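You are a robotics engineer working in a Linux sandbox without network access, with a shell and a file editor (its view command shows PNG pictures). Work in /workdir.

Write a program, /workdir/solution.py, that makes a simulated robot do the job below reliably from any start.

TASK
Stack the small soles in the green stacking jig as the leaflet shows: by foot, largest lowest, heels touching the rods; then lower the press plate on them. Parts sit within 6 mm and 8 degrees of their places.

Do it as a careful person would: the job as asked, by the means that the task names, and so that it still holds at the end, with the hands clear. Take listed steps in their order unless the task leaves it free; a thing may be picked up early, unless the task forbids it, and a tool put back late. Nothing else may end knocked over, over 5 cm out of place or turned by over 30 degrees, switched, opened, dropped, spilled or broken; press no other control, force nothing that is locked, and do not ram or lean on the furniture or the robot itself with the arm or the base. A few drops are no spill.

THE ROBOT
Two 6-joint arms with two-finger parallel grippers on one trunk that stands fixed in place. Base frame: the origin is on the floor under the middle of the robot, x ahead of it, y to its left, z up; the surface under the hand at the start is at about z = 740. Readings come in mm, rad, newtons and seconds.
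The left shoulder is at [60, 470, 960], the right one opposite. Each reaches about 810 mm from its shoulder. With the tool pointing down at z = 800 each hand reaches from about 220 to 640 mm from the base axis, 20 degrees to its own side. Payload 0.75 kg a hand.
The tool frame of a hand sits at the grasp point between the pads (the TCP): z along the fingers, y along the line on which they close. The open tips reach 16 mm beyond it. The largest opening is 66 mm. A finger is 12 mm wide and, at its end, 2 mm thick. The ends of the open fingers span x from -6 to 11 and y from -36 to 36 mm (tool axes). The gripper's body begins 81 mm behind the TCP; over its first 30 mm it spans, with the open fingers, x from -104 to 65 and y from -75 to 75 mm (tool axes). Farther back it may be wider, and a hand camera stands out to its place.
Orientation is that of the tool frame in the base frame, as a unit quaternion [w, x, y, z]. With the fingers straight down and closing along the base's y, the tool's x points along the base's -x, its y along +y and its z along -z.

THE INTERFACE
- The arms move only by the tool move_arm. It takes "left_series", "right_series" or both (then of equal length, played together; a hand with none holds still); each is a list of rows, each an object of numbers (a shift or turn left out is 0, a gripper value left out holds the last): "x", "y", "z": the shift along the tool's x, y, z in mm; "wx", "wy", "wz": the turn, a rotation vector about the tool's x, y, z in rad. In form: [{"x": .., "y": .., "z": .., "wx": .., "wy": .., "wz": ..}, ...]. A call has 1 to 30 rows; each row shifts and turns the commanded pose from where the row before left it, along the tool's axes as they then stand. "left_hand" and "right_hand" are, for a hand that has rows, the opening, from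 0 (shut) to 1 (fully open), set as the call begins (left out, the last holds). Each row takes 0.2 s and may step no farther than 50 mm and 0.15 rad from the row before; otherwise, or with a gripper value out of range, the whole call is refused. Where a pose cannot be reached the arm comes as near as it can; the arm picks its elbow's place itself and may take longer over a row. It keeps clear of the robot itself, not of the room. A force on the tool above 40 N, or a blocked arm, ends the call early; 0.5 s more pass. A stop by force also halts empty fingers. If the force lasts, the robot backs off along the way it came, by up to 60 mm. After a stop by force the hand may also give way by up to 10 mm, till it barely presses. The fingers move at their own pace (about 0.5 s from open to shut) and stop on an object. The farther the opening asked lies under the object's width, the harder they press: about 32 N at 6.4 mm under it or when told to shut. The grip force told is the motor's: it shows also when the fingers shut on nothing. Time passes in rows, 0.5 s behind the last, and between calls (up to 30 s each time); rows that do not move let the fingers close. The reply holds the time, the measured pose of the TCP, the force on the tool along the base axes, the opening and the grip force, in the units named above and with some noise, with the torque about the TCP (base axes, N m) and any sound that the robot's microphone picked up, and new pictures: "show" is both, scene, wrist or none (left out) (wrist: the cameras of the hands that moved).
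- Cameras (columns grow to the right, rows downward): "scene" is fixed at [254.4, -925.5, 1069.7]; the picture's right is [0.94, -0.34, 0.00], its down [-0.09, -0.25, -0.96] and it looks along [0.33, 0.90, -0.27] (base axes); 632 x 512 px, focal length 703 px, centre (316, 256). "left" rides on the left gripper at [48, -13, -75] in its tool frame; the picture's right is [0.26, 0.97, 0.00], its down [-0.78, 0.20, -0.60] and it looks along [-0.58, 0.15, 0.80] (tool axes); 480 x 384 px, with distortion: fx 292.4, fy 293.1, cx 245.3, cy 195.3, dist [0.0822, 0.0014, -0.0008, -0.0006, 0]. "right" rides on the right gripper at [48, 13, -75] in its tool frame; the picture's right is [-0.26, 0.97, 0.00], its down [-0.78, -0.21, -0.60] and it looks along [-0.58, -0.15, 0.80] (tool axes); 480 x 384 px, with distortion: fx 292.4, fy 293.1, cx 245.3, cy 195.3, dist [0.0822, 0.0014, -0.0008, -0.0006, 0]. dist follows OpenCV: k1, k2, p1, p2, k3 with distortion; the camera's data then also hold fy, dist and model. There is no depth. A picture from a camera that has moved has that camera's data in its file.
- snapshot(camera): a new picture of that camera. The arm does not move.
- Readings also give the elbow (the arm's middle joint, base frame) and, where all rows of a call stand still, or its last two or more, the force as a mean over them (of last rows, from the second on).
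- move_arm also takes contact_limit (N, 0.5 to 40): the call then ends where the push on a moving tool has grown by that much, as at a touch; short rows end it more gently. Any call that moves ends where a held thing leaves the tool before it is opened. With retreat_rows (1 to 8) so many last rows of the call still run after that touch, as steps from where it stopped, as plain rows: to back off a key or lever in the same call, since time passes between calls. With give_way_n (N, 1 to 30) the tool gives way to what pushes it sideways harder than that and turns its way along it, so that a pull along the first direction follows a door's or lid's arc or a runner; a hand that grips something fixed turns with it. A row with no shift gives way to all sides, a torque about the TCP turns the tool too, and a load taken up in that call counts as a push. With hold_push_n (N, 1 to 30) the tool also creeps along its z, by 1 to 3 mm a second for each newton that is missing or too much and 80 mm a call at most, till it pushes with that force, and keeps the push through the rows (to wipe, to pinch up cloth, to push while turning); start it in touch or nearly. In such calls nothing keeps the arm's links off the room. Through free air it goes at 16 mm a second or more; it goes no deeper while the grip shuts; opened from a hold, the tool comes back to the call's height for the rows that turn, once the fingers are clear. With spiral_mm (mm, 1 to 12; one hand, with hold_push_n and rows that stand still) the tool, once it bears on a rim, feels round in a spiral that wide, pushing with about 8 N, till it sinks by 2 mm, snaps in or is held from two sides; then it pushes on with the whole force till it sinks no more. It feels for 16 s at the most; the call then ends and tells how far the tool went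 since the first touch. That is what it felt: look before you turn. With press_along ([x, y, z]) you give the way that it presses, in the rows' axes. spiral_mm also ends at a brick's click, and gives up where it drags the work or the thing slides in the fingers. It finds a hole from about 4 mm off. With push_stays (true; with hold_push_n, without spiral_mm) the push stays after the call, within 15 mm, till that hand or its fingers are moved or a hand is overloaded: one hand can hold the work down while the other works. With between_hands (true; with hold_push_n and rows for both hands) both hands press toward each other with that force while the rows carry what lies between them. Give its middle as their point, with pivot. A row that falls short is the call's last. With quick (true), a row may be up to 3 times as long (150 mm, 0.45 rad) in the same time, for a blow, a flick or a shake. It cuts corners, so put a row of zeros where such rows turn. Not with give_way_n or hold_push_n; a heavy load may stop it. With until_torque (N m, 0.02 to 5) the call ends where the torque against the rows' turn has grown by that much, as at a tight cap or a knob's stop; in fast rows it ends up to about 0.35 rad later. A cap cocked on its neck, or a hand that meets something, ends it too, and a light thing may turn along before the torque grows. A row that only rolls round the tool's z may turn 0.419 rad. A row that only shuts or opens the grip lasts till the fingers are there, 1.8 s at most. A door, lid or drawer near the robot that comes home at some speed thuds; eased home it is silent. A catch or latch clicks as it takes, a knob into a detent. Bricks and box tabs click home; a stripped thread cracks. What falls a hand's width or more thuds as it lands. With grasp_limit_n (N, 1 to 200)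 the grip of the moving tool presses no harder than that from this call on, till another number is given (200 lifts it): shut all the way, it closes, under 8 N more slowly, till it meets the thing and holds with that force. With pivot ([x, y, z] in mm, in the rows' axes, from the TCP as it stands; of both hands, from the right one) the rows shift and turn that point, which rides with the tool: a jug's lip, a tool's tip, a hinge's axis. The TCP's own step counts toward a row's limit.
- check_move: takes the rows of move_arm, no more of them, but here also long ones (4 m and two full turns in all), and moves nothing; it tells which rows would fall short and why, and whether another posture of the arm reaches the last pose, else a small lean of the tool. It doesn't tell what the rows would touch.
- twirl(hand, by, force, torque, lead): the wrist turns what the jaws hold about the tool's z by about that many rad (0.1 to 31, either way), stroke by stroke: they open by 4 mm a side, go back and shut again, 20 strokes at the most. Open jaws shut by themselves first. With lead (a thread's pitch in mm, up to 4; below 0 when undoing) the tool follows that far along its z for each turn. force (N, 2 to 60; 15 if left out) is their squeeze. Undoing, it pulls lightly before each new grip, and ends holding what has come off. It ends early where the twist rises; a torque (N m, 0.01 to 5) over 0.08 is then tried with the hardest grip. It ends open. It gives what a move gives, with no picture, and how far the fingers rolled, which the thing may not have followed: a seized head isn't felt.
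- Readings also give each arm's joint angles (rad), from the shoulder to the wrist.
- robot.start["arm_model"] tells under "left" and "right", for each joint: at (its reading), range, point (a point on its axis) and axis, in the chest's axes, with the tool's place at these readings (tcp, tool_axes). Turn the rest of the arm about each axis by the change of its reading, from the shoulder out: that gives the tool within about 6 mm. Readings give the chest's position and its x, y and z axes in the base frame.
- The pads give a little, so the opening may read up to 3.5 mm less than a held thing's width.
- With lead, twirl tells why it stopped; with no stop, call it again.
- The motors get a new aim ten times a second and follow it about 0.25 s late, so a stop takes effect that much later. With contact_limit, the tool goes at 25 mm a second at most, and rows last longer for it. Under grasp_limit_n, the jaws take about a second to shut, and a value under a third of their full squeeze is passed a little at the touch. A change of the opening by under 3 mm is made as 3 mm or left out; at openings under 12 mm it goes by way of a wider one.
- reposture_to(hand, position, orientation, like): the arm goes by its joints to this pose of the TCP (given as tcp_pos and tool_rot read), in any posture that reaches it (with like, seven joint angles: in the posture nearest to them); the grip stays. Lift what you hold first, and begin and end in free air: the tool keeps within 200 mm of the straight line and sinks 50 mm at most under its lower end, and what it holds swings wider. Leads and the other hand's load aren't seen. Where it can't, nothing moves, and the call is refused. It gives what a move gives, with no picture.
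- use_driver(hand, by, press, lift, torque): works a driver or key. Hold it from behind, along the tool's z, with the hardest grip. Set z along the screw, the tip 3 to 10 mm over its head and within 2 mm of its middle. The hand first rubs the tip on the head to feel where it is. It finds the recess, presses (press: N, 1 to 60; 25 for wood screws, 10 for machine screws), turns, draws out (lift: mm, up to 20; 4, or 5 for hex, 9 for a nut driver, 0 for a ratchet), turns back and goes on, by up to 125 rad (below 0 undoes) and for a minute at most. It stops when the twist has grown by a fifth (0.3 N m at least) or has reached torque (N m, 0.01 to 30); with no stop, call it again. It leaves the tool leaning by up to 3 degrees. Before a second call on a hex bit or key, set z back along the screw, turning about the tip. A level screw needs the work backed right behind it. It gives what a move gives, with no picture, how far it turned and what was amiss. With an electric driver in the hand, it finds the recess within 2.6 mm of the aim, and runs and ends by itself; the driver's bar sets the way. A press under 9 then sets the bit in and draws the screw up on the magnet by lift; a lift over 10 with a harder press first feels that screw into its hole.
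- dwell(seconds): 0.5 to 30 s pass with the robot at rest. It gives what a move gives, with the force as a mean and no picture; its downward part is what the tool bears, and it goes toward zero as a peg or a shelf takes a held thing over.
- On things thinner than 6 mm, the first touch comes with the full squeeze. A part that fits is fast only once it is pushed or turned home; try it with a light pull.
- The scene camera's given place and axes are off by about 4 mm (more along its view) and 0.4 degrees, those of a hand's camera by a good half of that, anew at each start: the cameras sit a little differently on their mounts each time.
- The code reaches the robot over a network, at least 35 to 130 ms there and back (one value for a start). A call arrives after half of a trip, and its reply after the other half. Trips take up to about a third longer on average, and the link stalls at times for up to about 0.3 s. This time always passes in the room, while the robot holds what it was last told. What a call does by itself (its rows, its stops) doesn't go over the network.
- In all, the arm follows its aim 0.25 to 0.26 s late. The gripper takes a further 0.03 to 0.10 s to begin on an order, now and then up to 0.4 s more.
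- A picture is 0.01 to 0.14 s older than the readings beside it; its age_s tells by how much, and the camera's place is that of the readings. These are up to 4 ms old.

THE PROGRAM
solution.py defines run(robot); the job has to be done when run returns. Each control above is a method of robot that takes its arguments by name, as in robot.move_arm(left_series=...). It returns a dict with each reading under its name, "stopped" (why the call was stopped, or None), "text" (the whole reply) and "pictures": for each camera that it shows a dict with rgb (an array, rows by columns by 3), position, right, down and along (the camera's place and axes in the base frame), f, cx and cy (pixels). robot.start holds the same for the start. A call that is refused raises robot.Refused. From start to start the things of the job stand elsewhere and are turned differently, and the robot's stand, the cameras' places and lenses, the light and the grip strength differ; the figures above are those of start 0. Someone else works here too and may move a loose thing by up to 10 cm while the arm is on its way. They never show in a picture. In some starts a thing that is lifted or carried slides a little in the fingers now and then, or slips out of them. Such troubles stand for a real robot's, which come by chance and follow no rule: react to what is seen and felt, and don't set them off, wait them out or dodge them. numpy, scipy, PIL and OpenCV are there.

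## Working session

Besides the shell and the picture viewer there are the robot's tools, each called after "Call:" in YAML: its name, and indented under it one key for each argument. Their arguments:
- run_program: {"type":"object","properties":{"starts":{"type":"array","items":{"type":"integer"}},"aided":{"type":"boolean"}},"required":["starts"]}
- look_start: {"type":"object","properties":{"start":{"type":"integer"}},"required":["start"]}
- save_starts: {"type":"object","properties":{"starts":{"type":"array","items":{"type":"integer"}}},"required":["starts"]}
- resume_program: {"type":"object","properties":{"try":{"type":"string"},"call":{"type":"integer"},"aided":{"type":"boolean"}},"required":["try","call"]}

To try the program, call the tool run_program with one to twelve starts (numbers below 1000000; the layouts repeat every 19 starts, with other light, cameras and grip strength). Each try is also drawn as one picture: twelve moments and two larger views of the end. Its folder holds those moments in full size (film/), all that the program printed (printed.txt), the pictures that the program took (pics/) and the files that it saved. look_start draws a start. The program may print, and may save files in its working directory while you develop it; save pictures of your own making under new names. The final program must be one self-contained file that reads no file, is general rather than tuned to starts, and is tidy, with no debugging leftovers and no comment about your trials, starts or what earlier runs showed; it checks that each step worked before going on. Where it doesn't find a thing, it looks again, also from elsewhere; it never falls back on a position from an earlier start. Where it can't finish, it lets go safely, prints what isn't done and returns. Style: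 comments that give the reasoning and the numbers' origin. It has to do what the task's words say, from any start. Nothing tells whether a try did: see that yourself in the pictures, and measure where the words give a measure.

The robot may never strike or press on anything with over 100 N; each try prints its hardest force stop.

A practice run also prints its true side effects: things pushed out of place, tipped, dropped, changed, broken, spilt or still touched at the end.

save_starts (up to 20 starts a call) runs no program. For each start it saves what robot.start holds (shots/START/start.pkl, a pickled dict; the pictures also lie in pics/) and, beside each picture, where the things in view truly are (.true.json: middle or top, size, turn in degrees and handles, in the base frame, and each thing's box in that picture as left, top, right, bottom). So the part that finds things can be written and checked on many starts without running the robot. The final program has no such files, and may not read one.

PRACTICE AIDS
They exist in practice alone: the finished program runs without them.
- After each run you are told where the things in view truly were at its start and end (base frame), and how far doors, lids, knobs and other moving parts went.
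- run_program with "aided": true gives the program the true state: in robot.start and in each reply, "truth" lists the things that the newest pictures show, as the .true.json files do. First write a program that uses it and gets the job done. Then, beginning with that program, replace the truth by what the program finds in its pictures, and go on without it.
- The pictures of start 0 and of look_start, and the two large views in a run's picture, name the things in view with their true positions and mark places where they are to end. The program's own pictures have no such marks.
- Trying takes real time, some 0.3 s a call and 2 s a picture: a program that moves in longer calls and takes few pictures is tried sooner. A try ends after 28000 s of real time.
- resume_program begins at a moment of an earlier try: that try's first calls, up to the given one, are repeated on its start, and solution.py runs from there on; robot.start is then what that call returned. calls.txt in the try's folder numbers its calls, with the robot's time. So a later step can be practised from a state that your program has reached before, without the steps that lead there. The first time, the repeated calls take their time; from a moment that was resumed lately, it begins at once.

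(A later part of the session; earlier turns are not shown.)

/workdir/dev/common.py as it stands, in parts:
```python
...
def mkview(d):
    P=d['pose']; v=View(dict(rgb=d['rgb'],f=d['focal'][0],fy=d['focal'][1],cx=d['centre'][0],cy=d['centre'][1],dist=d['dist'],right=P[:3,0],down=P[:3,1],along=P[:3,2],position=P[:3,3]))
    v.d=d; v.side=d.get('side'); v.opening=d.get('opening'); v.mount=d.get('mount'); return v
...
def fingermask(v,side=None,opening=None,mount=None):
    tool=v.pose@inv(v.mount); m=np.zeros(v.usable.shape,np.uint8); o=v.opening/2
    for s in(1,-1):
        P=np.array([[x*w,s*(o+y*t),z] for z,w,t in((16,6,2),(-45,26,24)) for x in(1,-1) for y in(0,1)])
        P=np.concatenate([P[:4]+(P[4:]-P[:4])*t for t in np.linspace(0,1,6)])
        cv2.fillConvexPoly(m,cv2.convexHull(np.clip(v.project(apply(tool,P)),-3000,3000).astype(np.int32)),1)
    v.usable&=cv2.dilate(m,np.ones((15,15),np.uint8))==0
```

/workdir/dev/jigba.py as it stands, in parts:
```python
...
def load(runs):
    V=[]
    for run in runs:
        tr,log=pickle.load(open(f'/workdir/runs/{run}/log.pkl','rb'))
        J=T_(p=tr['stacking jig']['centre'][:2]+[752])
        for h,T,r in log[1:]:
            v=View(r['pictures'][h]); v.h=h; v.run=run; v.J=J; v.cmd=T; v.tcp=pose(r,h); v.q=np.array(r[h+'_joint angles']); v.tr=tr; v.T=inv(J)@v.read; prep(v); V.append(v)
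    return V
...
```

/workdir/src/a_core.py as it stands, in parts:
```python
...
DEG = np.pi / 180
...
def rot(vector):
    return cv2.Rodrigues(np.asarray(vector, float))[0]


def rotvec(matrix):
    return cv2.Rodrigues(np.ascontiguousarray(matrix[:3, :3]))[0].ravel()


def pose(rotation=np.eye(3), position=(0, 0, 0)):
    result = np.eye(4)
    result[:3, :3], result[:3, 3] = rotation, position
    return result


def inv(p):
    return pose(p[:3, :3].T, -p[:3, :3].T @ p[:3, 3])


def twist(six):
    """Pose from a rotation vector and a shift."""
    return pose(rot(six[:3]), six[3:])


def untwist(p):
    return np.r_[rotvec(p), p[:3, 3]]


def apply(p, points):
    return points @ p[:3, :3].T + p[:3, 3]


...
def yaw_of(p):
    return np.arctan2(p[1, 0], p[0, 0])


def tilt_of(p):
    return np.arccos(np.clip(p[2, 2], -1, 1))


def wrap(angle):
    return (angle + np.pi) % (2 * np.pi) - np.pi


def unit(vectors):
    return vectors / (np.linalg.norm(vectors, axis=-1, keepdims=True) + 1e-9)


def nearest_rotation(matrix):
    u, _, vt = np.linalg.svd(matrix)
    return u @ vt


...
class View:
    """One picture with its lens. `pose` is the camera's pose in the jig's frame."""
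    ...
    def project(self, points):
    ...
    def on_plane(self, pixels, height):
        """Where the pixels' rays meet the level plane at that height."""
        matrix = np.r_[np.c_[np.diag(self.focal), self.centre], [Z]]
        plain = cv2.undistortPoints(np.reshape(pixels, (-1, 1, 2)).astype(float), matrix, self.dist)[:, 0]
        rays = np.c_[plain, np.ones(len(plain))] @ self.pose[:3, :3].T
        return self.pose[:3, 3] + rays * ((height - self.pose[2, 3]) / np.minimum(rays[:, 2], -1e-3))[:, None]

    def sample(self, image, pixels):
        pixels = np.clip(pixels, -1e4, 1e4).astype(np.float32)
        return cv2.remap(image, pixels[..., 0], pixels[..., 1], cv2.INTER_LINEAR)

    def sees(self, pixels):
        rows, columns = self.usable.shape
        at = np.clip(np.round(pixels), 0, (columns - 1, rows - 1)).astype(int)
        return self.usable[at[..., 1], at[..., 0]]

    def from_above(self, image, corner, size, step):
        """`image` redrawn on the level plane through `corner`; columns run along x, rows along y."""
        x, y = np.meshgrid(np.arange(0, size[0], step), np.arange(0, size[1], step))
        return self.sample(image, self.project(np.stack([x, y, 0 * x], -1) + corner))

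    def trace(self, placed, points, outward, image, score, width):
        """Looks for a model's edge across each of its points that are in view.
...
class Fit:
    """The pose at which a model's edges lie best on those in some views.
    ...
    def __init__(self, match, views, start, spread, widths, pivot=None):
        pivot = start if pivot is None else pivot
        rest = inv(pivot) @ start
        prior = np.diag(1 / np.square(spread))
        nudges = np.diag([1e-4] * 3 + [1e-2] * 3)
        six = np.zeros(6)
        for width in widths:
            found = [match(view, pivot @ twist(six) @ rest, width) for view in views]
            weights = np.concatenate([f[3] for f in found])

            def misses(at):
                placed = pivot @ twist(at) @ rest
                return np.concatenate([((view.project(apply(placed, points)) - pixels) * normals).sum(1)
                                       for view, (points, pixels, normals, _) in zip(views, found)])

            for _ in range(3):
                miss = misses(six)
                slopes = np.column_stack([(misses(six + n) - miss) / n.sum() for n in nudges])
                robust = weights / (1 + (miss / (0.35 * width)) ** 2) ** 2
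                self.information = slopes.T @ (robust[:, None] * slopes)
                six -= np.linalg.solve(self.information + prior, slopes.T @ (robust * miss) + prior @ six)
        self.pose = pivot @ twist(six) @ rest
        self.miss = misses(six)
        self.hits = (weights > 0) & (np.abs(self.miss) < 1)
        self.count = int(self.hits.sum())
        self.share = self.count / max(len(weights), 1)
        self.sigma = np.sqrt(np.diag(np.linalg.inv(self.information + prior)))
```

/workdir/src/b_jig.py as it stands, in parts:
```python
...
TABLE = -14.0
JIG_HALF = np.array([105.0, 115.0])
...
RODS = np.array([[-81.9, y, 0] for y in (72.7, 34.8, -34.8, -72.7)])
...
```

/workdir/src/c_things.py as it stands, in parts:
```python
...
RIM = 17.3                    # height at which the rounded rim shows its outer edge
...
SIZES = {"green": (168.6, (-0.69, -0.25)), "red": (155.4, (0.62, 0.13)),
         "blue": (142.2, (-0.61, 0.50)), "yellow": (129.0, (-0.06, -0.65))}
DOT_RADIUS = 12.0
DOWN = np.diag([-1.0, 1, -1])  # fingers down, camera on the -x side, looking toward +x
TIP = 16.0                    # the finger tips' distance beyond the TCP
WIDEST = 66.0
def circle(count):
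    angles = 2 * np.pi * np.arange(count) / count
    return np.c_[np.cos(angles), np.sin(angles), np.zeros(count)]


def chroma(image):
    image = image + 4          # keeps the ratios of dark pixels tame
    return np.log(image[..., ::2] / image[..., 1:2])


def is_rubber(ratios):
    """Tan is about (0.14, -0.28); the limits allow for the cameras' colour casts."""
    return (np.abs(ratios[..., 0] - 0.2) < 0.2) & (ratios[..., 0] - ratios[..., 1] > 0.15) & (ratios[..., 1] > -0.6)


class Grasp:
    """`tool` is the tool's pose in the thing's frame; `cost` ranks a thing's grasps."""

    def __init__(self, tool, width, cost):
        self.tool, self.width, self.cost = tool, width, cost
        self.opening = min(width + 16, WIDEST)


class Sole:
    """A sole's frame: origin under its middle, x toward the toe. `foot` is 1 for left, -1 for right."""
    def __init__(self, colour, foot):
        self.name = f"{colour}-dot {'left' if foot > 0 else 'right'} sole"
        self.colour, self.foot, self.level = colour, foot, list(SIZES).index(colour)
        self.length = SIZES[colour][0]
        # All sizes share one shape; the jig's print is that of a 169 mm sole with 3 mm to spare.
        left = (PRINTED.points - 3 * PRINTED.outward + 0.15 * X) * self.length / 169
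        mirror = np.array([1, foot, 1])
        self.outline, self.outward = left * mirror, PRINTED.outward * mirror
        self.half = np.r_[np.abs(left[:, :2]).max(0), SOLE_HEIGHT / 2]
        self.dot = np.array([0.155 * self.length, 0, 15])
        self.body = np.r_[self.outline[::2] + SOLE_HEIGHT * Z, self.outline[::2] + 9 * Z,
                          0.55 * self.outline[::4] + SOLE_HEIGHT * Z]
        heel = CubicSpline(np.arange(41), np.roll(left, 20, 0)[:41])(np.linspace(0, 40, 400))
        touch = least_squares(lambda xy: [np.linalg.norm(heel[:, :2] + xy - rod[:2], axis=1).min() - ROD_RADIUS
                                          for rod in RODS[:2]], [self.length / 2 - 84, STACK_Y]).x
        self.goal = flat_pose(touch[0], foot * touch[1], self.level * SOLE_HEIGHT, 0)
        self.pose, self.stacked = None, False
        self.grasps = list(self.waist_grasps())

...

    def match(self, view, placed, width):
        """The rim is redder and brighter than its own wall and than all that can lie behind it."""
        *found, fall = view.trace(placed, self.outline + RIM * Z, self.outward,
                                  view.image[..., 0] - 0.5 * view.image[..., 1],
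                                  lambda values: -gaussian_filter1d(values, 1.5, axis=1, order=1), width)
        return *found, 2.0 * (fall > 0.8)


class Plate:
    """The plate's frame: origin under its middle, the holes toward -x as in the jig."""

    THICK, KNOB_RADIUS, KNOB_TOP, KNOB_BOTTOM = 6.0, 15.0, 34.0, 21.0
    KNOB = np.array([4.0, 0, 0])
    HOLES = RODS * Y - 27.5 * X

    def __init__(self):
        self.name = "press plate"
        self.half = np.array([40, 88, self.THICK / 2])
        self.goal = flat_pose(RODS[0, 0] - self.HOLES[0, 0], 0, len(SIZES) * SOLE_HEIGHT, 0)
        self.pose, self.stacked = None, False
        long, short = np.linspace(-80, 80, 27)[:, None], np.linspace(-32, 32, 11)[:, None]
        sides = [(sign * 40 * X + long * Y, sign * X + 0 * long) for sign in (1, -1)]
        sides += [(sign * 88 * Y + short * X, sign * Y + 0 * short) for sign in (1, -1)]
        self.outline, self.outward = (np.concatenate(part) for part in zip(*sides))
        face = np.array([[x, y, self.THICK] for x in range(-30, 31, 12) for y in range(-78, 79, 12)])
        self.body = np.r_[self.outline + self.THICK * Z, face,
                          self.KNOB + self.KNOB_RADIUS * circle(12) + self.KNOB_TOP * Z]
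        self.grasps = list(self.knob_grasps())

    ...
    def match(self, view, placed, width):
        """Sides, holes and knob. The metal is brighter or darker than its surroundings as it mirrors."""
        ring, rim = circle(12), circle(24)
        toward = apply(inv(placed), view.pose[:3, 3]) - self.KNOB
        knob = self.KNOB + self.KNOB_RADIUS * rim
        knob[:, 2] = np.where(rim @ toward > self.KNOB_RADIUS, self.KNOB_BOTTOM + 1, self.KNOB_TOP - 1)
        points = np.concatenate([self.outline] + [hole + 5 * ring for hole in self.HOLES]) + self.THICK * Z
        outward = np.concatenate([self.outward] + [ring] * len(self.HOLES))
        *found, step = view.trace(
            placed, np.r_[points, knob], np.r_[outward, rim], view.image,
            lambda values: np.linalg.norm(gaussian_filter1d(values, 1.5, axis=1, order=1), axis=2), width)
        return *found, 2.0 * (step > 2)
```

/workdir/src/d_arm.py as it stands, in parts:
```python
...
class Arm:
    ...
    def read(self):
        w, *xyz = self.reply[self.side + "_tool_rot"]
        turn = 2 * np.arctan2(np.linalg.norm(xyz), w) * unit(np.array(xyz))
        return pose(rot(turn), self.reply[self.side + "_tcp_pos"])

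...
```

View /workdir/v/a.png

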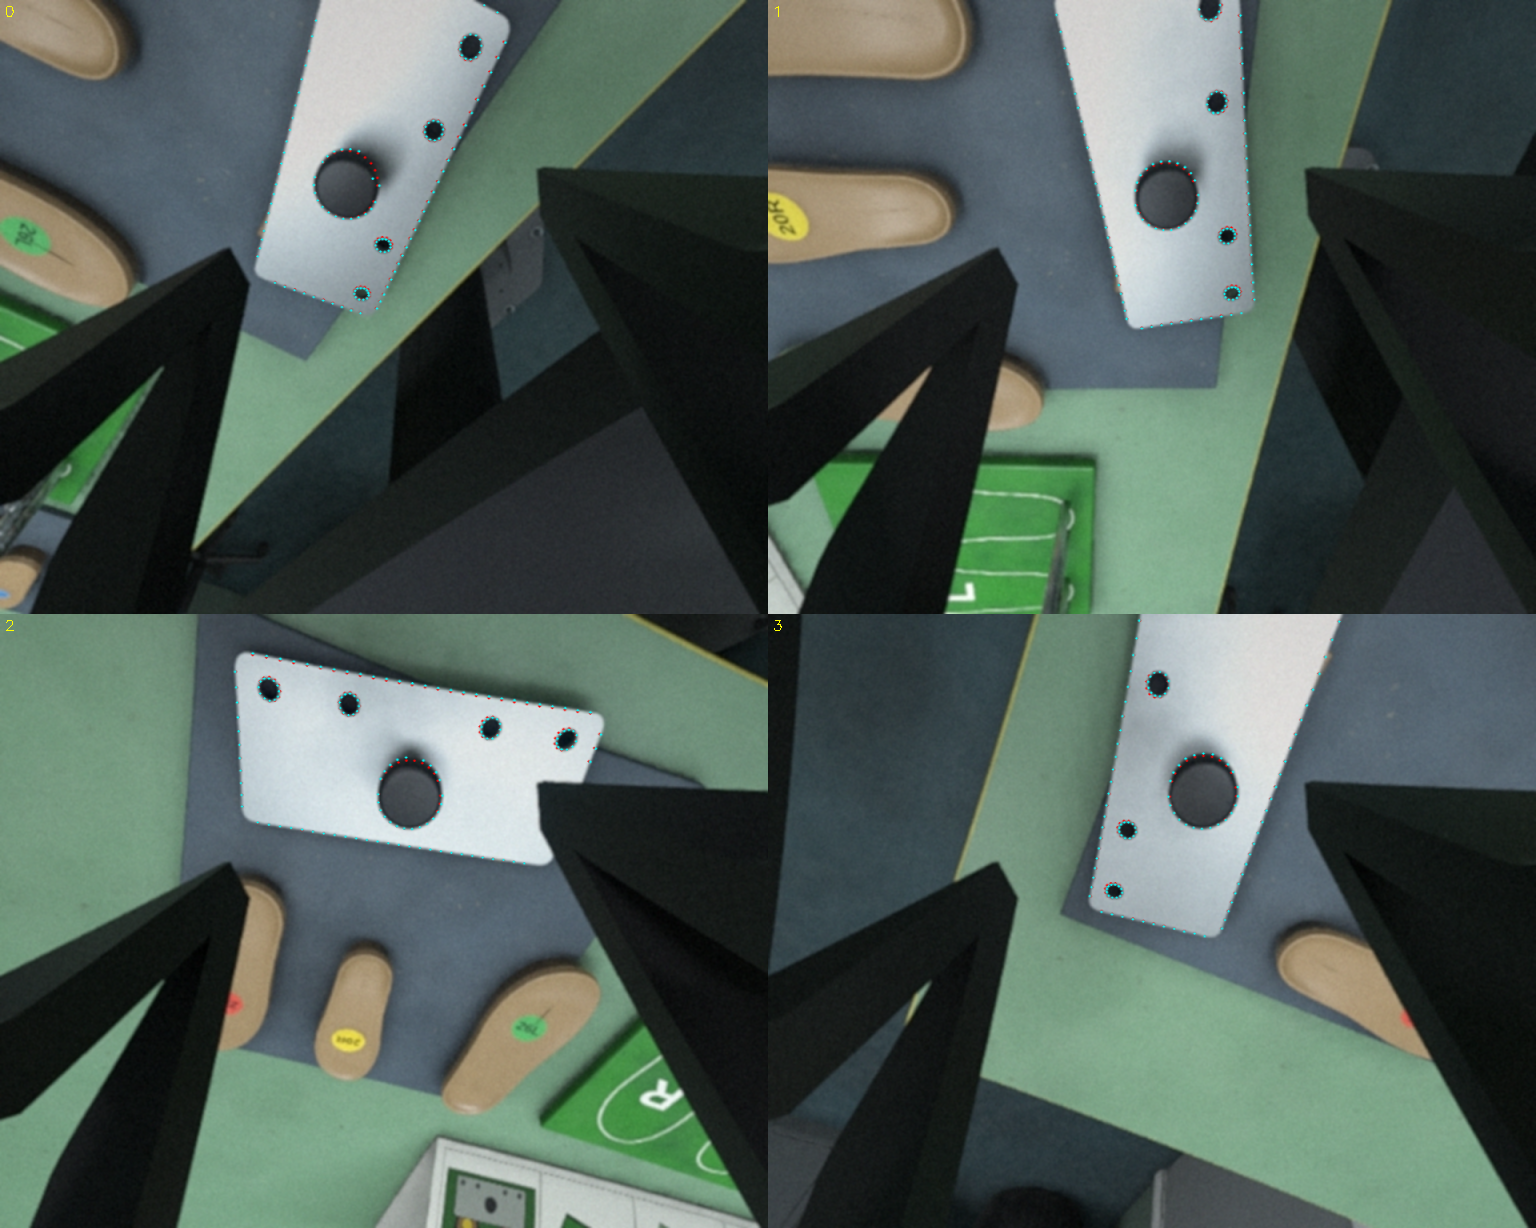

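```bash
cd /workdir && python3 - <<'E'
s=open('src/c_things.py').read()
s=s.replace('''    THICK, KNOB_RADIUS, KNOB_TOP, KNOB_BOTTOM = 6.0, 15.0, 34.0, 21.0
    KNOB = np.array([4.0, 0, 0])
    HOLES = RODS * Y - 27.5 * X
''','''    THICK, KNOB_RADIUS, KNOB_TOP, KNOB_BOTTOM = 6.0, 15.5, 33.5, 19.5
    KNOB = np.array([4.0, 0, 0])
    HOLES = np.array([[-27.1, y, 0] for y in (73.1, 35, -35, -73.1)])
''')
s=s.replace("sign * 40 * X","sign * 40.3 * X").replace("sign * 88 * Y","sign * 88.4 * Y").replace("hole + 5 * ring","hole + 4.7 * ring")
s=s.replace('''        face = np.array(''','''        self.edge, self.mark = self.outline + self.THICK * Z, self.KNOB + (self.KNOB_TOP - 3) * Z
        face = np.array(''').replace("np.r_[self.outline + self.THICK * Z, face,","np.r_[self.edge, face,")
s=s.replace("        self.dot = np.array([0.155 * self.length, 0, 15])\n","        self.edge, self.mark = self.outline + RIM * Z, np.array([0.155 * self.length, 0, 15])\n")
s=s.replace('''view.trace(placed, self.outline + RIM * Z, self.outward,
                                  view.image[..., 0] - 0.5 * view.image[..., 1],
''','''view.trace(placed, self.edge, self.outward, view.image[..., 0] - 0.5 * view.image[..., 1],
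''')
s=s.replace('''    def match(self, view, placed, width):
        """The rim is''','''    @staticmethod
    def contrast(inner, outer):
        return np.clip((inner - outer) @ [1, -0.75, 0], -5, 25)

    def match(self, view, placed, width):
        """The rim is''')
s=s.replace('''    def match(self, view, placed, width):
        """Sides,''','''    @staticmethod
    def contrast(inner, outer):
        return np.minimum(np.linalg.norm(inner - outer, axis=-1), 50)

    def match(self, view, placed, width):
        """Sides,''')
a=s.index("def is_rubber"); b=s.index("class Grasp")
s=s[:a]+s[b:]
s=s.replace("DOT_RADIUS = 12.0\n","RUBBER = np.array([0.14, -0.28])\nDOT_RADIUS = 12.0\n")
s+='''

def spot_dots(view):
    """Colour and pixel of each blob that has a dot's colour and size and lies on rubber."""
    image = cv2.GaussianBlur(view.image, (0, 0), 1)
    ratios, lit = chroma(image), view.usable & (image.max(2) > 35)
    for colour, (_, tint) in SIZES.items():
        mask = (lit & (np.linalg.norm(ratios - RUBBER - tint, axis=2) < 0.3)).astype(np.uint8)
        _, labels, stats, pixels = cv2.connectedComponentsWithStats(cv2.morphologyEx(mask, cv2.MORPH_CLOSE, np.ones((3, 3))))
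        for label in np.flatnonzero(stats[1:, cv2.CC_STAT_AREA] > 40) + 1:
            middle = view.on_plane(pixels[label], 5)[0]
            area = cv2.contourArea(view.project(middle + DOT_RADIUS * circle(16)).astype(np.float32))
            scale = np.sqrt(stats[label, cv2.CC_STAT_AREA] / max(area, 1))
            if not 0.65 < scale < 2.2:
                continue
            ring = view.project(middle + 1.45 * DOT_RADIUS * max(scale, 1) * circle(24))
            around = np.median(view.sample(ratios, ring[None])[0], axis=0)
            step = np.median(ratios[labels == label], axis=0) - around
            if np.linalg.norm(around - RUBBER) < 0.3 and np.linalg.norm(step - tint) < 0.3:
                yield colour, pixels[label]


def spot_knobs(view):
    """Pixels of the darkest knob-sized discs that lie on something colourless."""
    step, corner = 3.0, np.r_[view.pose[:2, 3] - 450, 28]
    plan = view.from_above(view.image, corner, (900, 900), step)
    radius = step * np.hypot(*np.mgrid[-11:12, -11:12])

    def mean(image, inner, outer):
        kernel = ((radius >= inner) & (radius <= outer)).astype(np.float32)
        return cv2.filter2D(image, -1, kernel / kernel.sum())

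    light = np.log(plan.max(2) + 10)
    disc, ring = mean(light, 0, 11), mean(light, 22, 32)
    uneven = np.sqrt(np.maximum(mean(light ** 2, 22, 32) - ring ** 2, 0))
    score = ring - disc - uneven - 2 * mean(np.linalg.norm(chroma(plan), axis=2), 22, 32)
    score[mean(view.from_above(view.usable.astype(np.float32), corner, (900, 900), step), 0, 20) < 0.9] = -9
    for _ in range(2):
        _, best, _, cell = cv2.minMaxLoc(score)
        if best > -0.3:
            yield view.project(corner + step * np.array([*cell, 0]))
        cv2.circle(score, cell, 12, -9, -1)


# Every heading, level or tilted as when one end or side rests on a board's edge or on another part.
TURNS = np.array([rot(yaw * DEG * Z) @ rot(np.array([roll, pitch, 0]) * DEG) for yaw in range(0, 360, 4)
                  for roll, pitch in ((0, 0), (0, 7), (0, -7), (0, 15), (0, -15), (6, 0), (-6, 0), (14, 0), (-14, 0))])
LYING = (0.15, 0.15, 0.2, 15, 15, 12)


def search(thing, view, pixel):
    """Fits of a thing whose mark (dot or knob) shows at that pixel, the best first."""
    image = cv2.GaussianBlur(view.image, (0, 0), 1.2)
    sides = [(thing.edge - thing.mark + out * thing.outward)[::3] @ TURNS.transpose(0, 2, 1) for out in (-4, 4)]
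    # It lies on the table or a board or, over the jig, on up to four soles.
    marks = [view.on_plane(pixel, height + thing.mark[2])[0] for height in (-10, 0, 19, 38, 57, 76, 98)]
    marks = marks[:3] + [mark for mark in marks[3:] if np.all(np.abs(mark[:2]) < JIG_HALF + 40)]
    scores = []
    for mark in marks:
        inner, outer = (view.project(side + mark) for side in sides)
        contrast = thing.contrast(view.sample(image, inner), view.sample(image, outer))
        scores.append((contrast * view.sees(inner) * view.sees(outer)).sum(1) * (0.9 + 0.1 * (TURNS[:, 2, 2] == 1)))
    scores, fits = np.array(scores), []
    for _ in range(2):
        level, turn = np.unravel_index(scores.argmax(), scores.shape)
        start = pose(TURNS[turn], marks[level] - TURNS[turn] @ thing.mark)
        fits.append(Fit(thing.match, [view], start, LYING, (7, 5, 3, 2, 2)))
        scores[:, TURNS[:, :, 0] @ TURNS[turn, :, 0] > 0.9] = -np.inf
    return max(fits, key=lambda fit: fit.count)
'''
s=s.replace('''"""Fits of a thing whose mark (dot or knob) shows at that pixel, the best first."""''','''"""The best fit of a thing whose mark (dot or knob) shows at that pixel."""''')
open('src/c_things.py','w').write(s)
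s=open('src/d_arm.py').read()
s=s.replace("DOWN = np.diag([-1.0, 1, -1])  # fingers down, camera on the -x side, looking toward +x\n","")
open('src/d_arm.py','w').write(s)
E
cat > /tmp/a.py <<'E'
exec(open('/workdir/dev/common.py').read())
import time
tr,j,log=pickle.load(open('/workdir/runs/005_start7/log.pkl','rb'))
S={(c,f):Sole(c,f) for c in SIZES for f in(1,-1)}; p=Plate()
def err(t,f):
    c=np.array(tr[t.name]['centre'])-j; m=apply(f.pose,(17 if t is p else 9.5)*Z)
    return np.r_[m-c,wrap(yaw_of(f.pose)-(tr[t.name]['yaw']+90)*DEG)/DEG,tilt_of(f.pose)/DEG].round(1)
t0=time.time()
for i,(k,d) in enumerate(log[:54:2]):
    v=mkview(d); fingermask(v); out=[]
    for c,px in spot_dots(v):
        F={f:search(S[c,f],v,px) for f in(1,-1)}; b=max(F,key=lambda f:F[f].count)
        out.append('%s%s %d/%d %.2f %s'%(c[0],'LR'[b<0],F[b].count,F[-b].count,F[b].share,err(S[c,b],F[b])))
    for px in spot_knobs(v):
        f=search(p,v,px); out.append('P %d %.2f %s'%(f.count,f.share,err(p,f)))
    print(2*i,k[:8],' | '.join(out))
print(time.time()-t0)
E
python3 /tmp/a.py
```

```text
0 green-do gR 83/60 1.00 [-0.1 -1.2  0.1  0.   2.1] | bL 77/70 1.00 [-0.4  0.1  0.7  0.   0.7] | P 25 0.22 [ 88.2 683.6  -6.7 -58.1   3.6] | P 22 0.15 [ 103.7  630.1   15.8 -170.3   14.3]
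2 green-do gR 106/70 1.00 [ 0.4 -1.2  0.5  0.1  1.7] | rR 47/40 0.92 [-1.  -2.2  3.5  0.1  6.9] | yL 120/77 1.00 [ 0.5 -0.4 -0.3 -0.1  0.5] | P 24 0.18 [181.3 592.4  -9.1 119.8  18.3] | P 25 0.18 [134.8 590.4  -4.1 140.2  10.6]
4 green-do gR 96/62 1.00 [ 0.5 -1.  -0.4 -0.2  2.5] | yL 95/73 1.00 [ 1.   0.6 -0.5 -0.4  0.5] | P 34 0.28 [120.4 506.9  27.2  79.8  12.9] | P 31 0.24 [296.8 508.8  -2.8  94.8  10.6]
6 green-do gR 110/68 1.00 [ 0.9 -2.2 -0.8  0.5  0.6] | P 31 0.26 [162.4 489.1  77.4  44.9  12.3] | P 26 0.24 [ 95.4 580.7 -11.5  39.9  17.6]
8 green-do gR 96/45 1.00 [-0.1 -1.6 -0.1  0.4  1.6] | P 16 0.13 [262.4 539.3  -8.1  44.6  14.5]
10 green-do gR 88/48 1.00 [ 1.1 -2.2 -1.2  0.1  0.3] | P 22 0.22 [141.  541.3  15.6  72.6   3.8]
12 green-do gR 91/55 1.00 [ 0.2 -1.6  0.4  0.1  1.9] | gR 72/68 1.00 [  -0.  -394.     4.9 -167.4    5.2] | P 51 0.34 [ 87.4 350.2  54.7 -42.9   0.5] | P 49 0.33 [  6.1 236.2 -13.1 -50.5   6. ]
14 yellow-d gR 74/63 1.00 [-1.2 -1.5 -0.4 -0.   0.8] | bR 76/75 0.99 [  92.9   34.3   26.5 -176.2    9.9] | yL 112/75 0.93 [-0.4 -0.4  0.2  0.2  0.3] | P 30 0.32 [ 70.5 997.8  -2.5 -98.4   5. ] | P 33 0.22 [ 20.3 996.7 -15.8  -9.   21.5]
16 yellow-d rR 50/46 0.86 [-2.9 -0.1 -2.2 -6.4  9.4] | yL 120/74 1.00 [ 0.8 -0.8 -0.4 -0.   0.9] | P 40 0.27 [315.4 547.9  -9.9  38.8   9.8] | P 28 0.29 [295.2 518.1  -2.8 108.2  10.1]
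18 yellow-d gR 76/63 1.00 [ 0.5 -2.7 -0.1 -0.1  0.2] | rL 68/63 0.97 [-18.  797.3  39.5  -4.8  30.2] | yL 120/90 1.00 [ 0.7 -2.2 -1.   0.3  0.4] | P 62 0.42 [302.4 391.4  30.7 170.5   4.5] | P 49 0.33 [526.2 410.1 -12.7  30.3   7.7]
20 yellow-d gR 94/76 1.00 [ 0.4 -1.8  0.5  0.2  0.1] | yL 102/83 1.00 [ 0.4 -1.   0.1  0.2  0.6] | P 35 0.27 [201.2 609.7  -0.4  65.9   2.4] | P 36 0.33 [ 161.5  606.7  -10.3 -101.2    4.7]
22 red-dot  rR 82/72 0.98 [ 1.2 -2.5 -0.1  0.3  5.1] | P 39 0.32 [ -18.4 1066.4  -11.2  -19.9   21. ] | P 40 0.42 [  69.   898.3   20.2 -111.2   12.6]
24 red-dot  rR 106/87 1.00 [-0.1 -1.4 -0.4 -0.   3. ]
26 red-dot  rR 108/75 1.00 [ 0.4 -1.6 -0.5 -0.1  1.2] | bL 106/88 1.00 [-1.2 -2.2 -1.3  0.4  0.8] | bR 109/89 1.00 [-2.6 -3.3 -1.8  0.6  0.7] | P 29 0.28 [ 42.3 681.4  14.8 158.6   1.6] | P 44 0.30 [116.7 620.   15.5 -23.7   4.5]
28 blue-dot rR 92/79 0.92 [-7.  -9.3  8.4  1.1  4.1] | bR 100/73 1.00 [ 0.5 -0.7 -0.2  0.   1.2] | bR 97/96 0.99 [  80.4   56.5  -13.  -180.    44.6] | P 30 0.25 [  8.5 602.2  -7.5   4.7  11. ] | P 32 0.30 [  49.1  915.5   16.5 -107.3   14. ]
30 blue-dot bL 94/74 1.00 [ 0.2 -0.1  0.7 -0.1  1.5] | bR 120/73 1.00 [ 0.2 -1.2 -1.5  0.   0.9] | P 26 0.18 [ 19.1 614.4 -11.6 108.2   2.3] | P 35 0.24 [-20.1 281.8  22.5 102.4  11.9]
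32 blue-dot bR 120/100 1.00 [ 0.6 -2.3 -0.4  0.1  0.4] | P 17 0.20 [-79.3 655.8 -18.4 160.9   9.4] | P 36 0.28 [-36.7 377.6  13.9 166.6   2.7]
34 green-do gL 109/81 0.99 [-0.3 -0.5  0.1  0.1  1.3] | P 65 0.44 [ 53.  362.8  32.5  15.4   3.7] | P 48 0.32 [121.5 321.   52.2  -8.9  16.3]
36 green-do gL 81/71 0.99 [-0.2 -0.7  0.2 -0.6  1.5] | yR 39/37 0.34 [213.  201.9 -11.8  17.3  28.8] | P 35 0.24 [323.6 189.7  -9.3  92.9   4. ]
38 green-do gL 119/69 0.99 [-0.  -0.9  1.1 -0.6  0.4] | gL 81/80 0.68 [ 311.9  245.2   26.4 -147.8   19.2] | yR 86/85 1.00 [ 4.9 -2.2 -1.2  0.3  0.9] | P 45 0.30 [366.1 233.  -14.  120.3   2.2] | P 45 0.30 [217.8 169.8  18.5 -83.1  23.7]
40 press pl P 135 1.00 [-0.5 -0.6 -0.6 -0.   0.1] | P 18 0.23 [-303.9  -52.3   13.5  162.2   18.9]
42 press pl gR 36/35 0.97 [   4.2 -394.3   -7.5 -174.3    8.6] | P 131 0.98 [-0.7 -0.3 -0.4 -0.   0.1] | P 29 0.20 [ -84.9   26.3   -0.3 -156.7   10.7]
44 press pl rR 23/22 0.64 [-342.2 -705.8  -12.2  -76.2   12.3] | P 47 0.44 [  6.6 -15.5  -6.7  -0.   11.8] | P 61 0.50 [-133.5  256.   -18.7  -12.2    2. ]
46 press pl yR 77/72 1.00 [ 1.6  0.8 -1.3 -0.2  0.7] | P 129 1.00 [-0.4 -0.3 -0.3 -0.   0.2] | P 21 0.15 [  42.8   24.5   14.2 -134.1    1.8]
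48 press pl gL 120/77 1.00 [ 0.5  0.4  0.7 -0.6  0.2] | P 125 1.00 [-0.3 -0.1  0.1  0.   0.4] | P 18 0.12 [ 38.6  28.7  20.  112.2  15.6]
50 press pl gL 102/97 1.00 [ 0.4  0.4  0.5 -0.6  0.2] | yR 120/105 1.00 [-0.4 -0.6  1.7  0.   0.3] | P 139 0.99 [-0.7 -0.3 -0.   0.   0.3] | P 52 0.35 [303.1 202.6  12.5 142.1  17.3]
52 press pl rL 120/103 1.00 [ 0.4 -0.2  0.8  0.1  0.3] | yR 120/107 1.00 [ 0.3 -0.6  1.4 -0.   0.1] | P 115 1.00 [-0.5 -0.5 -0.3  0.   0.1] | P 34 0.27 [ 55.5 -44.   11.9  87.2  16.5]
7.619675397872925
```

```bash
cd /workdir && python3 -c "
import pickle
S=pickle.load(open('shots/0/start.pkl','rb'))
m=S['arm_model']['right']; print(m.keys())
for k,v in m.items(): print(k,v if not isinstance(v,list) or not isinstance(v[0],dict) else [(j['at'],j['range']) for j in v])
print([k for k in S])
"
```

```text
dict_keys(['at', 'range', 'point', 'axis', 'slides', 'tcp', 'tool_axes'])
at [0.74456, 0.27018, 0.0, 1.45019, 0.00175, 1.43693, 0.74002]
range [[-3.05433, 3.05433], [-1.81514, 1.22173], [0.0, 0.0], [0.03491, 3.10669], [-3.05433, 3.05433], [-1.8326, 2.19911], [-3.05433, 3.05433]]
point [[60.0, -470.0, -48.1], [60.0, -470.0, 0.0], [60.0, -470.0, 0.0], [161.1, -376.9, 273.2], [306.5, -242.8, 243.4], [379.2, -175.8, 228.6], [377.9, -176.8, 123.8]]
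axis [[0.0, 0.0, 1.0], [-0.6776, 0.7354, 0.0], [0.0, 0.0, 0.0], [-0.6776, 0.7354, 0.0], [0.7272, 0.6701, -0.1489], [-0.6774, 0.7356, 0.0017], [-0.0126, -0.0093, -0.9999]]
slides [False, False, False, False, False, False, False]
tcp [376.8, -177.7, 28.8]
tool_axes [[-0.9999, -0.0035, 0.0118], [-0.0036, 1.0, -0.0092], [-0.0118, -0.0093, -0.9999]]
['stopped', 'text', 'time_s', 'left_tcp_pos', 'left_tool_rot', 'left_force', 'left_ft_torque', 'left_opening', 'left_grip_force', 'left_joint angles', 'left_elbow', 'right_tcp_pos', 'right_tool_rot', 'right_force', 'right_ft_torque', 'right_opening', 'right_grip_force', 'right_joint angles', 'right_elbow', 'chest position', 'chest axes', 'pictures', 'arm_model']
```

```bash
cd /workdir && cat > src/d_arm.py <<'E'


# ---------------------------------------------------------------- arms

# Link lengths, shoulder places and joint ranges (less a margin) from robot.start["arm_model"].
UPPER_ARM, FOREARM, HAND = 305.9, 300.0, 199.7
ELBOW_OFFSET = 0.196          # the elbow's reading when the arm is straight
JOINT_LOW = np.array([-2.9, -1.6, 0, -2.9, 0.3, -2.97])
JOINT_HIGH = np.array([2.9, 1.19, 2.8, 2.9, 2.13, 2.97])
REACH = 593.0                 # shoulder to wrist; a straight arm (606) cannot be steered
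WRIST_TO_TOOL = np.array([[0.0, 0, 1], [0, 1, 0], [-1, 0, 0]])
ROW_KEYS = ("x", "y", "z", "wx", "wy", "wz")
# Three quarters of the angle by which friction holds each joint back, so as never to overshoot.
FRICTION = np.array([1.5, 8, 3, 1.5, 1, 1.5]) * 1e-3
# Sigmas of what the calibration finds: the base's turn and shift, the offsets of joints 2 to 6,
# and the camera's tilt and shift on its mount (the task gives 2 to 6 degrees and about 2 mm).
ERROR_SPREAD = np.array([0.6 * DEG, 0.6 * DEG, 6 * DEG, 30, 30, 5] + [0.7 * DEG] * 2 + [3 * DEG] * 3
                        + [0.25 * DEG] * 2 + [2.0] * 3)
AROUND_TCP = np.array([[40.0, 0, 10], [-40, 0, 10]])


class Trouble(Exception):
    """A step went wrong; the robot looks again and goes on from what it finds."""


class Arm:
    """One arm. Poses are true ones in the jig's frame unless they are called read or command."""

    def __init__(self, robot, side):
        self.robot, self.side = robot, side
        self.sign = 1 if side == "left" else -1
        self.shoulder = np.array([60.0, 470 * self.sign, 960])
        self.reply = robot.start
        self.restart()
        model = robot.start["arm_model"][side]
        at_start = pose(nearest_rotation(np.transpose(model["tool_axes"])), self.command[:3, 3])
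        self.lens = View(robot.start["pictures"][side])
        self.mount = inv(at_start) @ self.lens.read
        self.base = np.eye(4)
        self.errors = np.zeros(len(ERROR_SPREAD))
        self.sightings = []

    # -- kinematics, in the base frame and with the right arm's signs for both

    def forward(self, q):
        turret = rot(q[0] * Z)
        forearm = turret @ rot((q[1] + q[2] - np.pi / 2) * Y)
        hand = forearm @ rot(q[3] * X) @ rot(q[4] * Y) @ rot(q[5] * X)
        upper = turret @ rot((q[1] + ELBOW_OFFSET) * Y)
        return pose(hand @ WRIST_TO_TOOL,
                    self.shoulder + UPPER_ARM * upper[:, 2] + FOREARM * forearm[:, 0] + HAND * hand[:, 0])

    def inverse(self, tools):
        """Joint angles (elbow up) for one pose or many; out of reach, the elbow is straight."""
        wrist = tools[..., :3, 3] - HAND * tools[..., :3, 2] - self.shoulder
        stretch = np.linalg.norm(wrist, axis=-1)
        bend = np.arccos(np.clip((stretch ** 2 - UPPER_ARM ** 2 - FOREARM ** 2) / (2 * UPPER_ARM * FOREARM), -1, 1))
        lift = np.arcsin(wrist[..., 2] / stretch) + np.arctan2(FOREARM * np.sin(bend), UPPER_ARM + FOREARM * np.cos(bend))
        heading, dip = np.arctan2(wrist[..., 1], wrist[..., 0]), bend - lift
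        along = np.stack([np.cos(heading) * np.cos(dip), np.sin(heading) * np.cos(dip), -np.sin(dip)], -1)
        aside = np.stack([-np.sin(heading), np.cos(heading), 0 * dip], -1)
        m = np.stack([along, aside, np.cross(along, aside)], -2) @ tools[..., :3, :3] @ WRIST_TO_TOOL.T
        return np.stack([heading, np.pi / 2 - lift - ELBOW_OFFSET, bend + ELBOW_OFFSET,
                         np.arctan2(m[..., 1, 0], -m[..., 2, 0]), np.arccos(np.clip(m[..., 0, 0], -1, 1)),
                         np.arctan2(m[..., 0, 1], m[..., 0, 2])], -1)

    # -- calibration

    def base_pose(self, errors):
        about = pose(position=self.shoulder)
        return self.base @ about @ twist(errors[:6]) @ inv(about)

    def true_pose(self, q, errors):
        return self.base_pose(errors) @ self.forward(q + np.r_[0, errors[6:11]])

    def camera_mount(self, errors):
        return twist(np.r_[errors[11:13], 0, errors[13:]]) @ self.mount

    def calibrate(self, view, camera, information):
        """Adds one measured camera pose and refits the arm's errors to all of them."""
        # The model itself is good to about 0.3 mm and 0.05 degrees; no view may count for more.
        floor = np.diag([0.05 * DEG] * 3 + [0.3] * 3) ** 2
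        covariance = np.linalg.inv(information + np.diag([1.0] * 3 + [1e-6] * 3)) + floor
        self.sightings.append((view.joints, inv(camera), np.linalg.cholesky(np.linalg.inv(covariance)).T))

        def misses(scaled):
            errors = scaled * ERROR_SPREAD
            mount = self.camera_mount(errors)
            return np.concatenate([scaled] + [weight @ untwist(seen @ self.true_pose(q, errors) @ mount)
                                              for q, seen, weight in self.sightings])

        best = least_squares(misses, self.errors / ERROR_SPREAD, loss="soft_l1", f_scale=2, max_nfev=8)
        self.errors = best.x * ERROR_SPREAD
        self.place(view)

    # -- reach

    def joints_for(self, tools):
        """The readings at which the tool truly is at these poses."""
        return self.inverse(inv(self.base_pose(self.errors)) @ tools) - np.r_[0, self.errors[6:11]]

    def to_shoulder(self, tools):
        return apply(self.base_pose(self.errors), self.shoulder) - tools[..., :3, 3] + HAND * tools[..., :3, 2]

    def stretch(self, tools):
        """The wrist's distance from the shoulder: the true one or the read one, whichever is more."""
        bend = np.maximum(self.joints_for(tools)[..., 2] - ELBOW_OFFSET, 0)
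        return np.maximum(np.linalg.norm(self.to_shoulder(tools), axis=-1),
                          np.sqrt(UPPER_ARM ** 2 + FOREARM ** 2 + 2 * UPPER_ARM * FOREARM * np.cos(bend)))

    def reaches(self, tools, slack=0):
        q, give = self.joints_for(tools), 0.005 * slack
        return (self.stretch(tools) <= REACH + slack) & np.all((q > JOINT_LOW - give) & (q < JOINT_HIGH + give), -1)

    def leaned(self, tool):
        """The pose, leant about its TCP toward the shoulder as far as it takes to reach it."""
        for _ in range(40):
            if self.stretch(tool) <= REACH + 3:
                break
            axis = unit(np.cross(self.to_shoulder(tool), tool[:3, 2]))
            tool = pose(rot(0.7 * DEG * axis) @ tool[:3, :3], tool[:3, 3])
        return tool

    # -- readings

    def read(self):
        w, *xyz = self.reply[self.side + "_tool_rot"]
        turn = 2 * np.arctan2(np.linalg.norm(xyz), w) * unit(np.array(xyz))
        return pose(rot(turn), self.reply[self.side + "_tcp_pos"])

    def tool(self):
        return self.true_pose(self.inverse(self.read()), self.errors)

    def opening(self):
        return self.reply[self.side + "_opening"]

    def place(self, view):
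        view.tool = self.true_pose(view.joints, self.errors)
        view.pose = view.tool @ self.camera_mount(self.errors)

    def view_of(self, picture):
        view = View(picture)
        view.joints = self.inverse(view.read @ inv(self.mount))
        self.place(view)
        view.hide_fingers(view.tool, self.opening())
        return view

    def look(self):
        return self.view_of(self.robot.snapshot(camera=self.side)["pictures"][self.side])

    # -- motion

    def restart(self):
        """Rows are relative, and where the robot's own aim lies after a stop is not told.

        So the command is counted from the reading, and `trim` learns the difference again.
        """
        self.command, self.trim, self.heading = self.read(), np.eye(4), np.zeros(6)

    def steps(self, start, end, pace):
        """Poses from start to end. The wrist, whose reach is a ball, keeps to a straight line
        over the table and the TCP's height changes evenly; the joints choose the way round."""
        qa, qb = self.joints_for(start), self.joints_for(end)
        wrists = [p[:3, 3] - HAND * p[:3, 2] for p in (start, end)]
        turn = max(abs(qb[5] - qb[0] - qa[5] + qa[0]), np.linalg.norm(rotvec(inv(start) @ end)))
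        count = int(max(np.linalg.norm(end[:3, 3] - start[:3, 3]), 280 * turn) / pace) + 1
        poses = []
        for t in np.arange(1, count) / count:
            rotation = self.true_pose(qa + t * (qb - qa), self.errors)[:3, :3]
            position = (1 - t) * wrists[0] + t * wrists[1] + HAND * rotation[:, 2]
            position[2] = (1 - t) * start[2, 3] + t * end[2, 3]
            poses.append(self.leaned(pose(rotation, position)))
        return poses + [end]

    def play(self, commands, **options):
        """Plays commanded poses, each in one row if a row may be that long."""
        poses = [self.command]
        for command in commands:
            start, row = poses[-1], untwist(inv(poses[-1]) @ command)
            count = int(max(np.linalg.norm(row[:3]) / 0.148, np.linalg.norm(row[3:]) / 49)) + 1
            poses += [start @ twist(row * k / count) for k in range(1, count)] + [command]
        for first in range(0, len(poses) - 1, 30):
            part = poses[first:first + 31]
            rows = [dict(zip(ROW_KEYS, map(float, np.roll(untwist(inv(a) @ b), 3)))) for a, b in zip(part, part[1:])]
            self.reply = self.robot.move_arm(**{self.side + "_series": rows}, **options)
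            self.command = part[-1]
            if self.reply["stopped"]:
                self.restart()
                raise Trouble(f"the {self.side} arm stopped: {self.reply['stopped']}")

    def move(self, *targets, pace=30, touching=False):
        """Moves through the targets, leading each joint by its friction.

        In free air, what is still missing at the end goes into the trim for the moves that follow.
        """
        at, joints, commands = self.tool(), self.inverse(self.read()), []
        for target in targets:
            for at in self.steps(at, target, pace):
                q = self.joints_for(at)
                turning = np.abs(q - joints) > 0.0015
                self.heading = np.where(turning, np.sign(q - joints), self.heading)
                joints = np.where(turning, q, joints)
                commands.append(self.trim @ self.forward(q + FRICTION * self.heading))
        self.play(commands + commands[-1:])
        miss = untwist(inv(self.read()) @ self.forward(q))
        if np.linalg.norm(miss[3:]) > 25:
            self.restart()
            raise Trouble(f"the {self.side} arm did not get where it was sent")
        if not touching:
            self.trim = self.trim @ self.read() @ twist(0.8 * miss) @ inv(self.read())

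    def miss(self, target, points=AROUND_TCP):
        """How far those points of the hand are from where the target has them; height counts half."""
        return np.linalg.norm((apply(self.tool(), points) - apply(target, points)) * [1, 1, 0.5], axis=1).max()

    def settle(self, target, tolerance, points=AROUND_TCP, tries=5):
        for _ in range(tries):
            if self.miss(target, points) <= tolerance:
                return
            self.move(target, pace=15)

    def grip(self, opening):
        # Four rows and the half second after them cover the fingers' delay and their travel.
        self.play([self.command] * 4, **{self.side + "_hand": float(opening / WIDEST)})
E
python3 - <<'E'
s=open('/workdir/src/a_core.py').read()
s=s.replace('''    def from_above(self''','''    def hide_fingers(self, tool, opening):
        """A finger is a wedge: 12 by 2 mm at its tip and 52 by 24 mm from 61 mm up."""
        hidden = np.zeros(self.usable.shape, np.uint8)
        for side in (1, -1):
            wedge = np.array([[x * (6 + 20 * up), side * (opening / 2 + y * (2 + 22 * up)), 16 - 61 * up]
                              for up in np.linspace(0, 1, 6) for x in (1, -1) for y in (0, 1)])
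            cv2.fillConvexPoly(hidden, cv2.convexHull(np.clip(self.project(apply(tool, wedge)), -3e3, 3e3).astype(np.int32)), 1)
        self.usable &= cv2.dilate(hidden, np.ones((15, 15))) == 0

    def from_above(self''')
s=s.replace('''        self.hits = (weights > 0) & (np.abs(self.miss) < 1)
        self.count = int(self.hits.sum())
        self.share = self.count / max(len(weights), 1)
''','''        self.count = int(np.sum((weights > 0) & (np.abs(self.miss) < 1)))
        self.share = self.count / max(len(weights), 1)
        self.score = np.sum((weights > 0) * np.exp(-(self.miss / 0.4) ** 2))
''')
s=s.replace("        self.sigma = np.sqrt(np.diag(np.linalg.inv(self.information + prior)))\n","")
open('/workdir/src/a_core.py','w').write(s)
s=open('/workdir/src/c_things.py').read()
s=s.replace("return max(fits, key=lambda fit: fit.count)","return max(fits, key=lambda fit: fit.score * lies_plausibly(thing, fit.pose))")
s=s.replace('''def search(thing''','''def lies_plausibly(thing, placed):
    return tilt_of(placed) < 35 * DEG and apply(placed, thing.outline)[:, 2].min() > TABLE - 7


def search(thing''')
open('/workdir/src/c_things.py','w').write(s)
E
cat > /tmp/a.py <<'E'
exec(open('/workdir/dev/common.py').read())
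tr,j,log=pickle.load(open('/workdir/runs/005_start7/log.pkl','rb'))
S={(c,f):Sole(c,f) for c in SIZES for f in(1,-1)}; p=Plate()
rows=[]
for i,(k,d) in enumerate(log[:54]):
    v=mkview(d); fingermask(v)
    for c,px in spot_dots(v):
        F={f:search(S[c,f],v,px) for f in(1,-1)}; b=max(F,key=lambda f:F[f].score)
        t=S[c,b]; e=np.linalg.norm(apply(F[b].pose,9.5*Z)-np.array(tr[t.name]['centre'])+j)
        rows.append((F[b].score/max(F[-b].score,1),F[b].score,F[b].count,F[b].share,np.linalg.norm(F[b].pose[:3,3]-v.pose[:3,3]),e,lies_plausibly(t,F[b].pose)))
R=np.array(sorted(rows)); print(len(R)); print(R[:48]); print(R[48:].max(0),R[48:].min(0))
E
python3 /tmp/a.py
```

```text
97
[[  1.    52.07  56.     1.   433.7    2.6    1.  ]
 [  1.01  14.61  22.     0.58 291.05 334.34   0.  ]
 [  1.05  12.24  19.     0.4  177.22 292.17   1.  ]
 [  1.06  52.39  63.     0.95 217.41   2.49   1.  ]
 [  1.08  38.38  41.     1.   206.31   1.61   1.  ]
 [  1.1   71.79  84.     1.   410.75   1.09   1.  ]
 [  1.13  35.21  48.     0.59 501.19 251.41   1.  ]
 [  1.18  27.09  54.     0.82 661.48 372.37   1.  ]
 [  1.18  55.14  77.     0.64 677.44 403.24   1.  ]
 [  1.18  15.4   29.     0.38 374.93 461.43   1.  ]
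 [  1.21  66.02  68.     1.   501.04   5.31   1.  ]
 [  1.23  41.8   54.     0.87 210.75   6.26   1.  ]
 [  1.27  73.56  86.     1.   269.75   5.48   1.  ]
 [  1.36  42.62  59.     0.97 266.06   1.15   1.  ]
 [  1.37  89.47  96.     1.   279.82   2.44   1.  ]
 [  1.38 103.8  120.     1.   404.7    1.5    1.  ]
 [  1.38  35.29  47.     0.92 252.43   4.24   1.  ]
 [  1.47  71.64  75.     0.99 303.94   3.39   1.  ]
 [  1.49  78.26  92.     0.92 355.76  14.35   1.  ]
 [  1.52 110.02 120.     1.   363.93   1.82   1.  ]
 [  1.52  32.42  35.     1.   387.54   7.51   1.  ]
 [  1.52  72.47  77.     1.   328.7    2.21   1.  ]
 [  1.54  54.57  59.     1.   273.05  13.71   1.  ]
 [  1.54  63.4   82.     0.98 182.87   2.77   1.  ]
 [  1.56  60.    67.     1.   237.45   0.49   1.  ]
 [  1.56 106.26 120.     1.   329.25   1.59   1.  ]
 [  1.56  91.83 102.     1.   390.61   0.71   1.  ]
 [  1.58  70.2   77.     1.   232.1    0.83   1.  ]
 [  1.63  89.17  97.     1.   405.52   2.06   1.  ]
 [  1.64  70.1   81.     0.99 195.74   0.71   1.  ]
 [  1.64  70.5   74.     1.   227.73   1.94   1.  ]
 [  1.64 106.03 120.     1.   363.5    1.72   1.  ]
 [  1.65  76.46  88.     1.   344.52   1.27   1.  ]
 [  1.66 101.63 120.     1.   402.7    1.86   1.  ]
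 [  1.73 106.5  120.     1.   407.88   2.03   1.  ]
 [  1.74 115.1  120.     1.   297.53   1.84   1.  ]
 [  1.76 103.18 109.     1.   319.05   1.77   1.  ]
 [  1.76  61.12  64.     1.   269.95   2.21   1.  ]
 [  1.82 101.39 106.     1.   293.04   2.81   1.  ]
 [  1.83 105.93 112.     1.   304.9    4.61   1.  ]
 [  1.85 100.69 109.     1.   353.6    4.53   1.  ]
 [  1.85 102.51 120.     1.   332.23   0.94   1.  ]
 [  1.92  76.93  80.     1.   262.23   0.95   1.  ]
 [  1.95  95.91 108.     1.   232.4    1.75   1.  ]
 [  1.97  80.49  98.     0.96 339.37   1.27   1.  ]
 [  1.97  96.65 102.     1.   181.13   1.09   1.  ]
 [  1.98  88.55  94.     1.   242.85   1.94   1.  ]
 [  1.99  58.55  62.     1.   211.75   1.35   1.  ]]
[  8.6  115.05 120.     1.   407.28  13.03   1.  ] [  2.    39.74  50.     0.81 180.27   0.32   1.  ]
```

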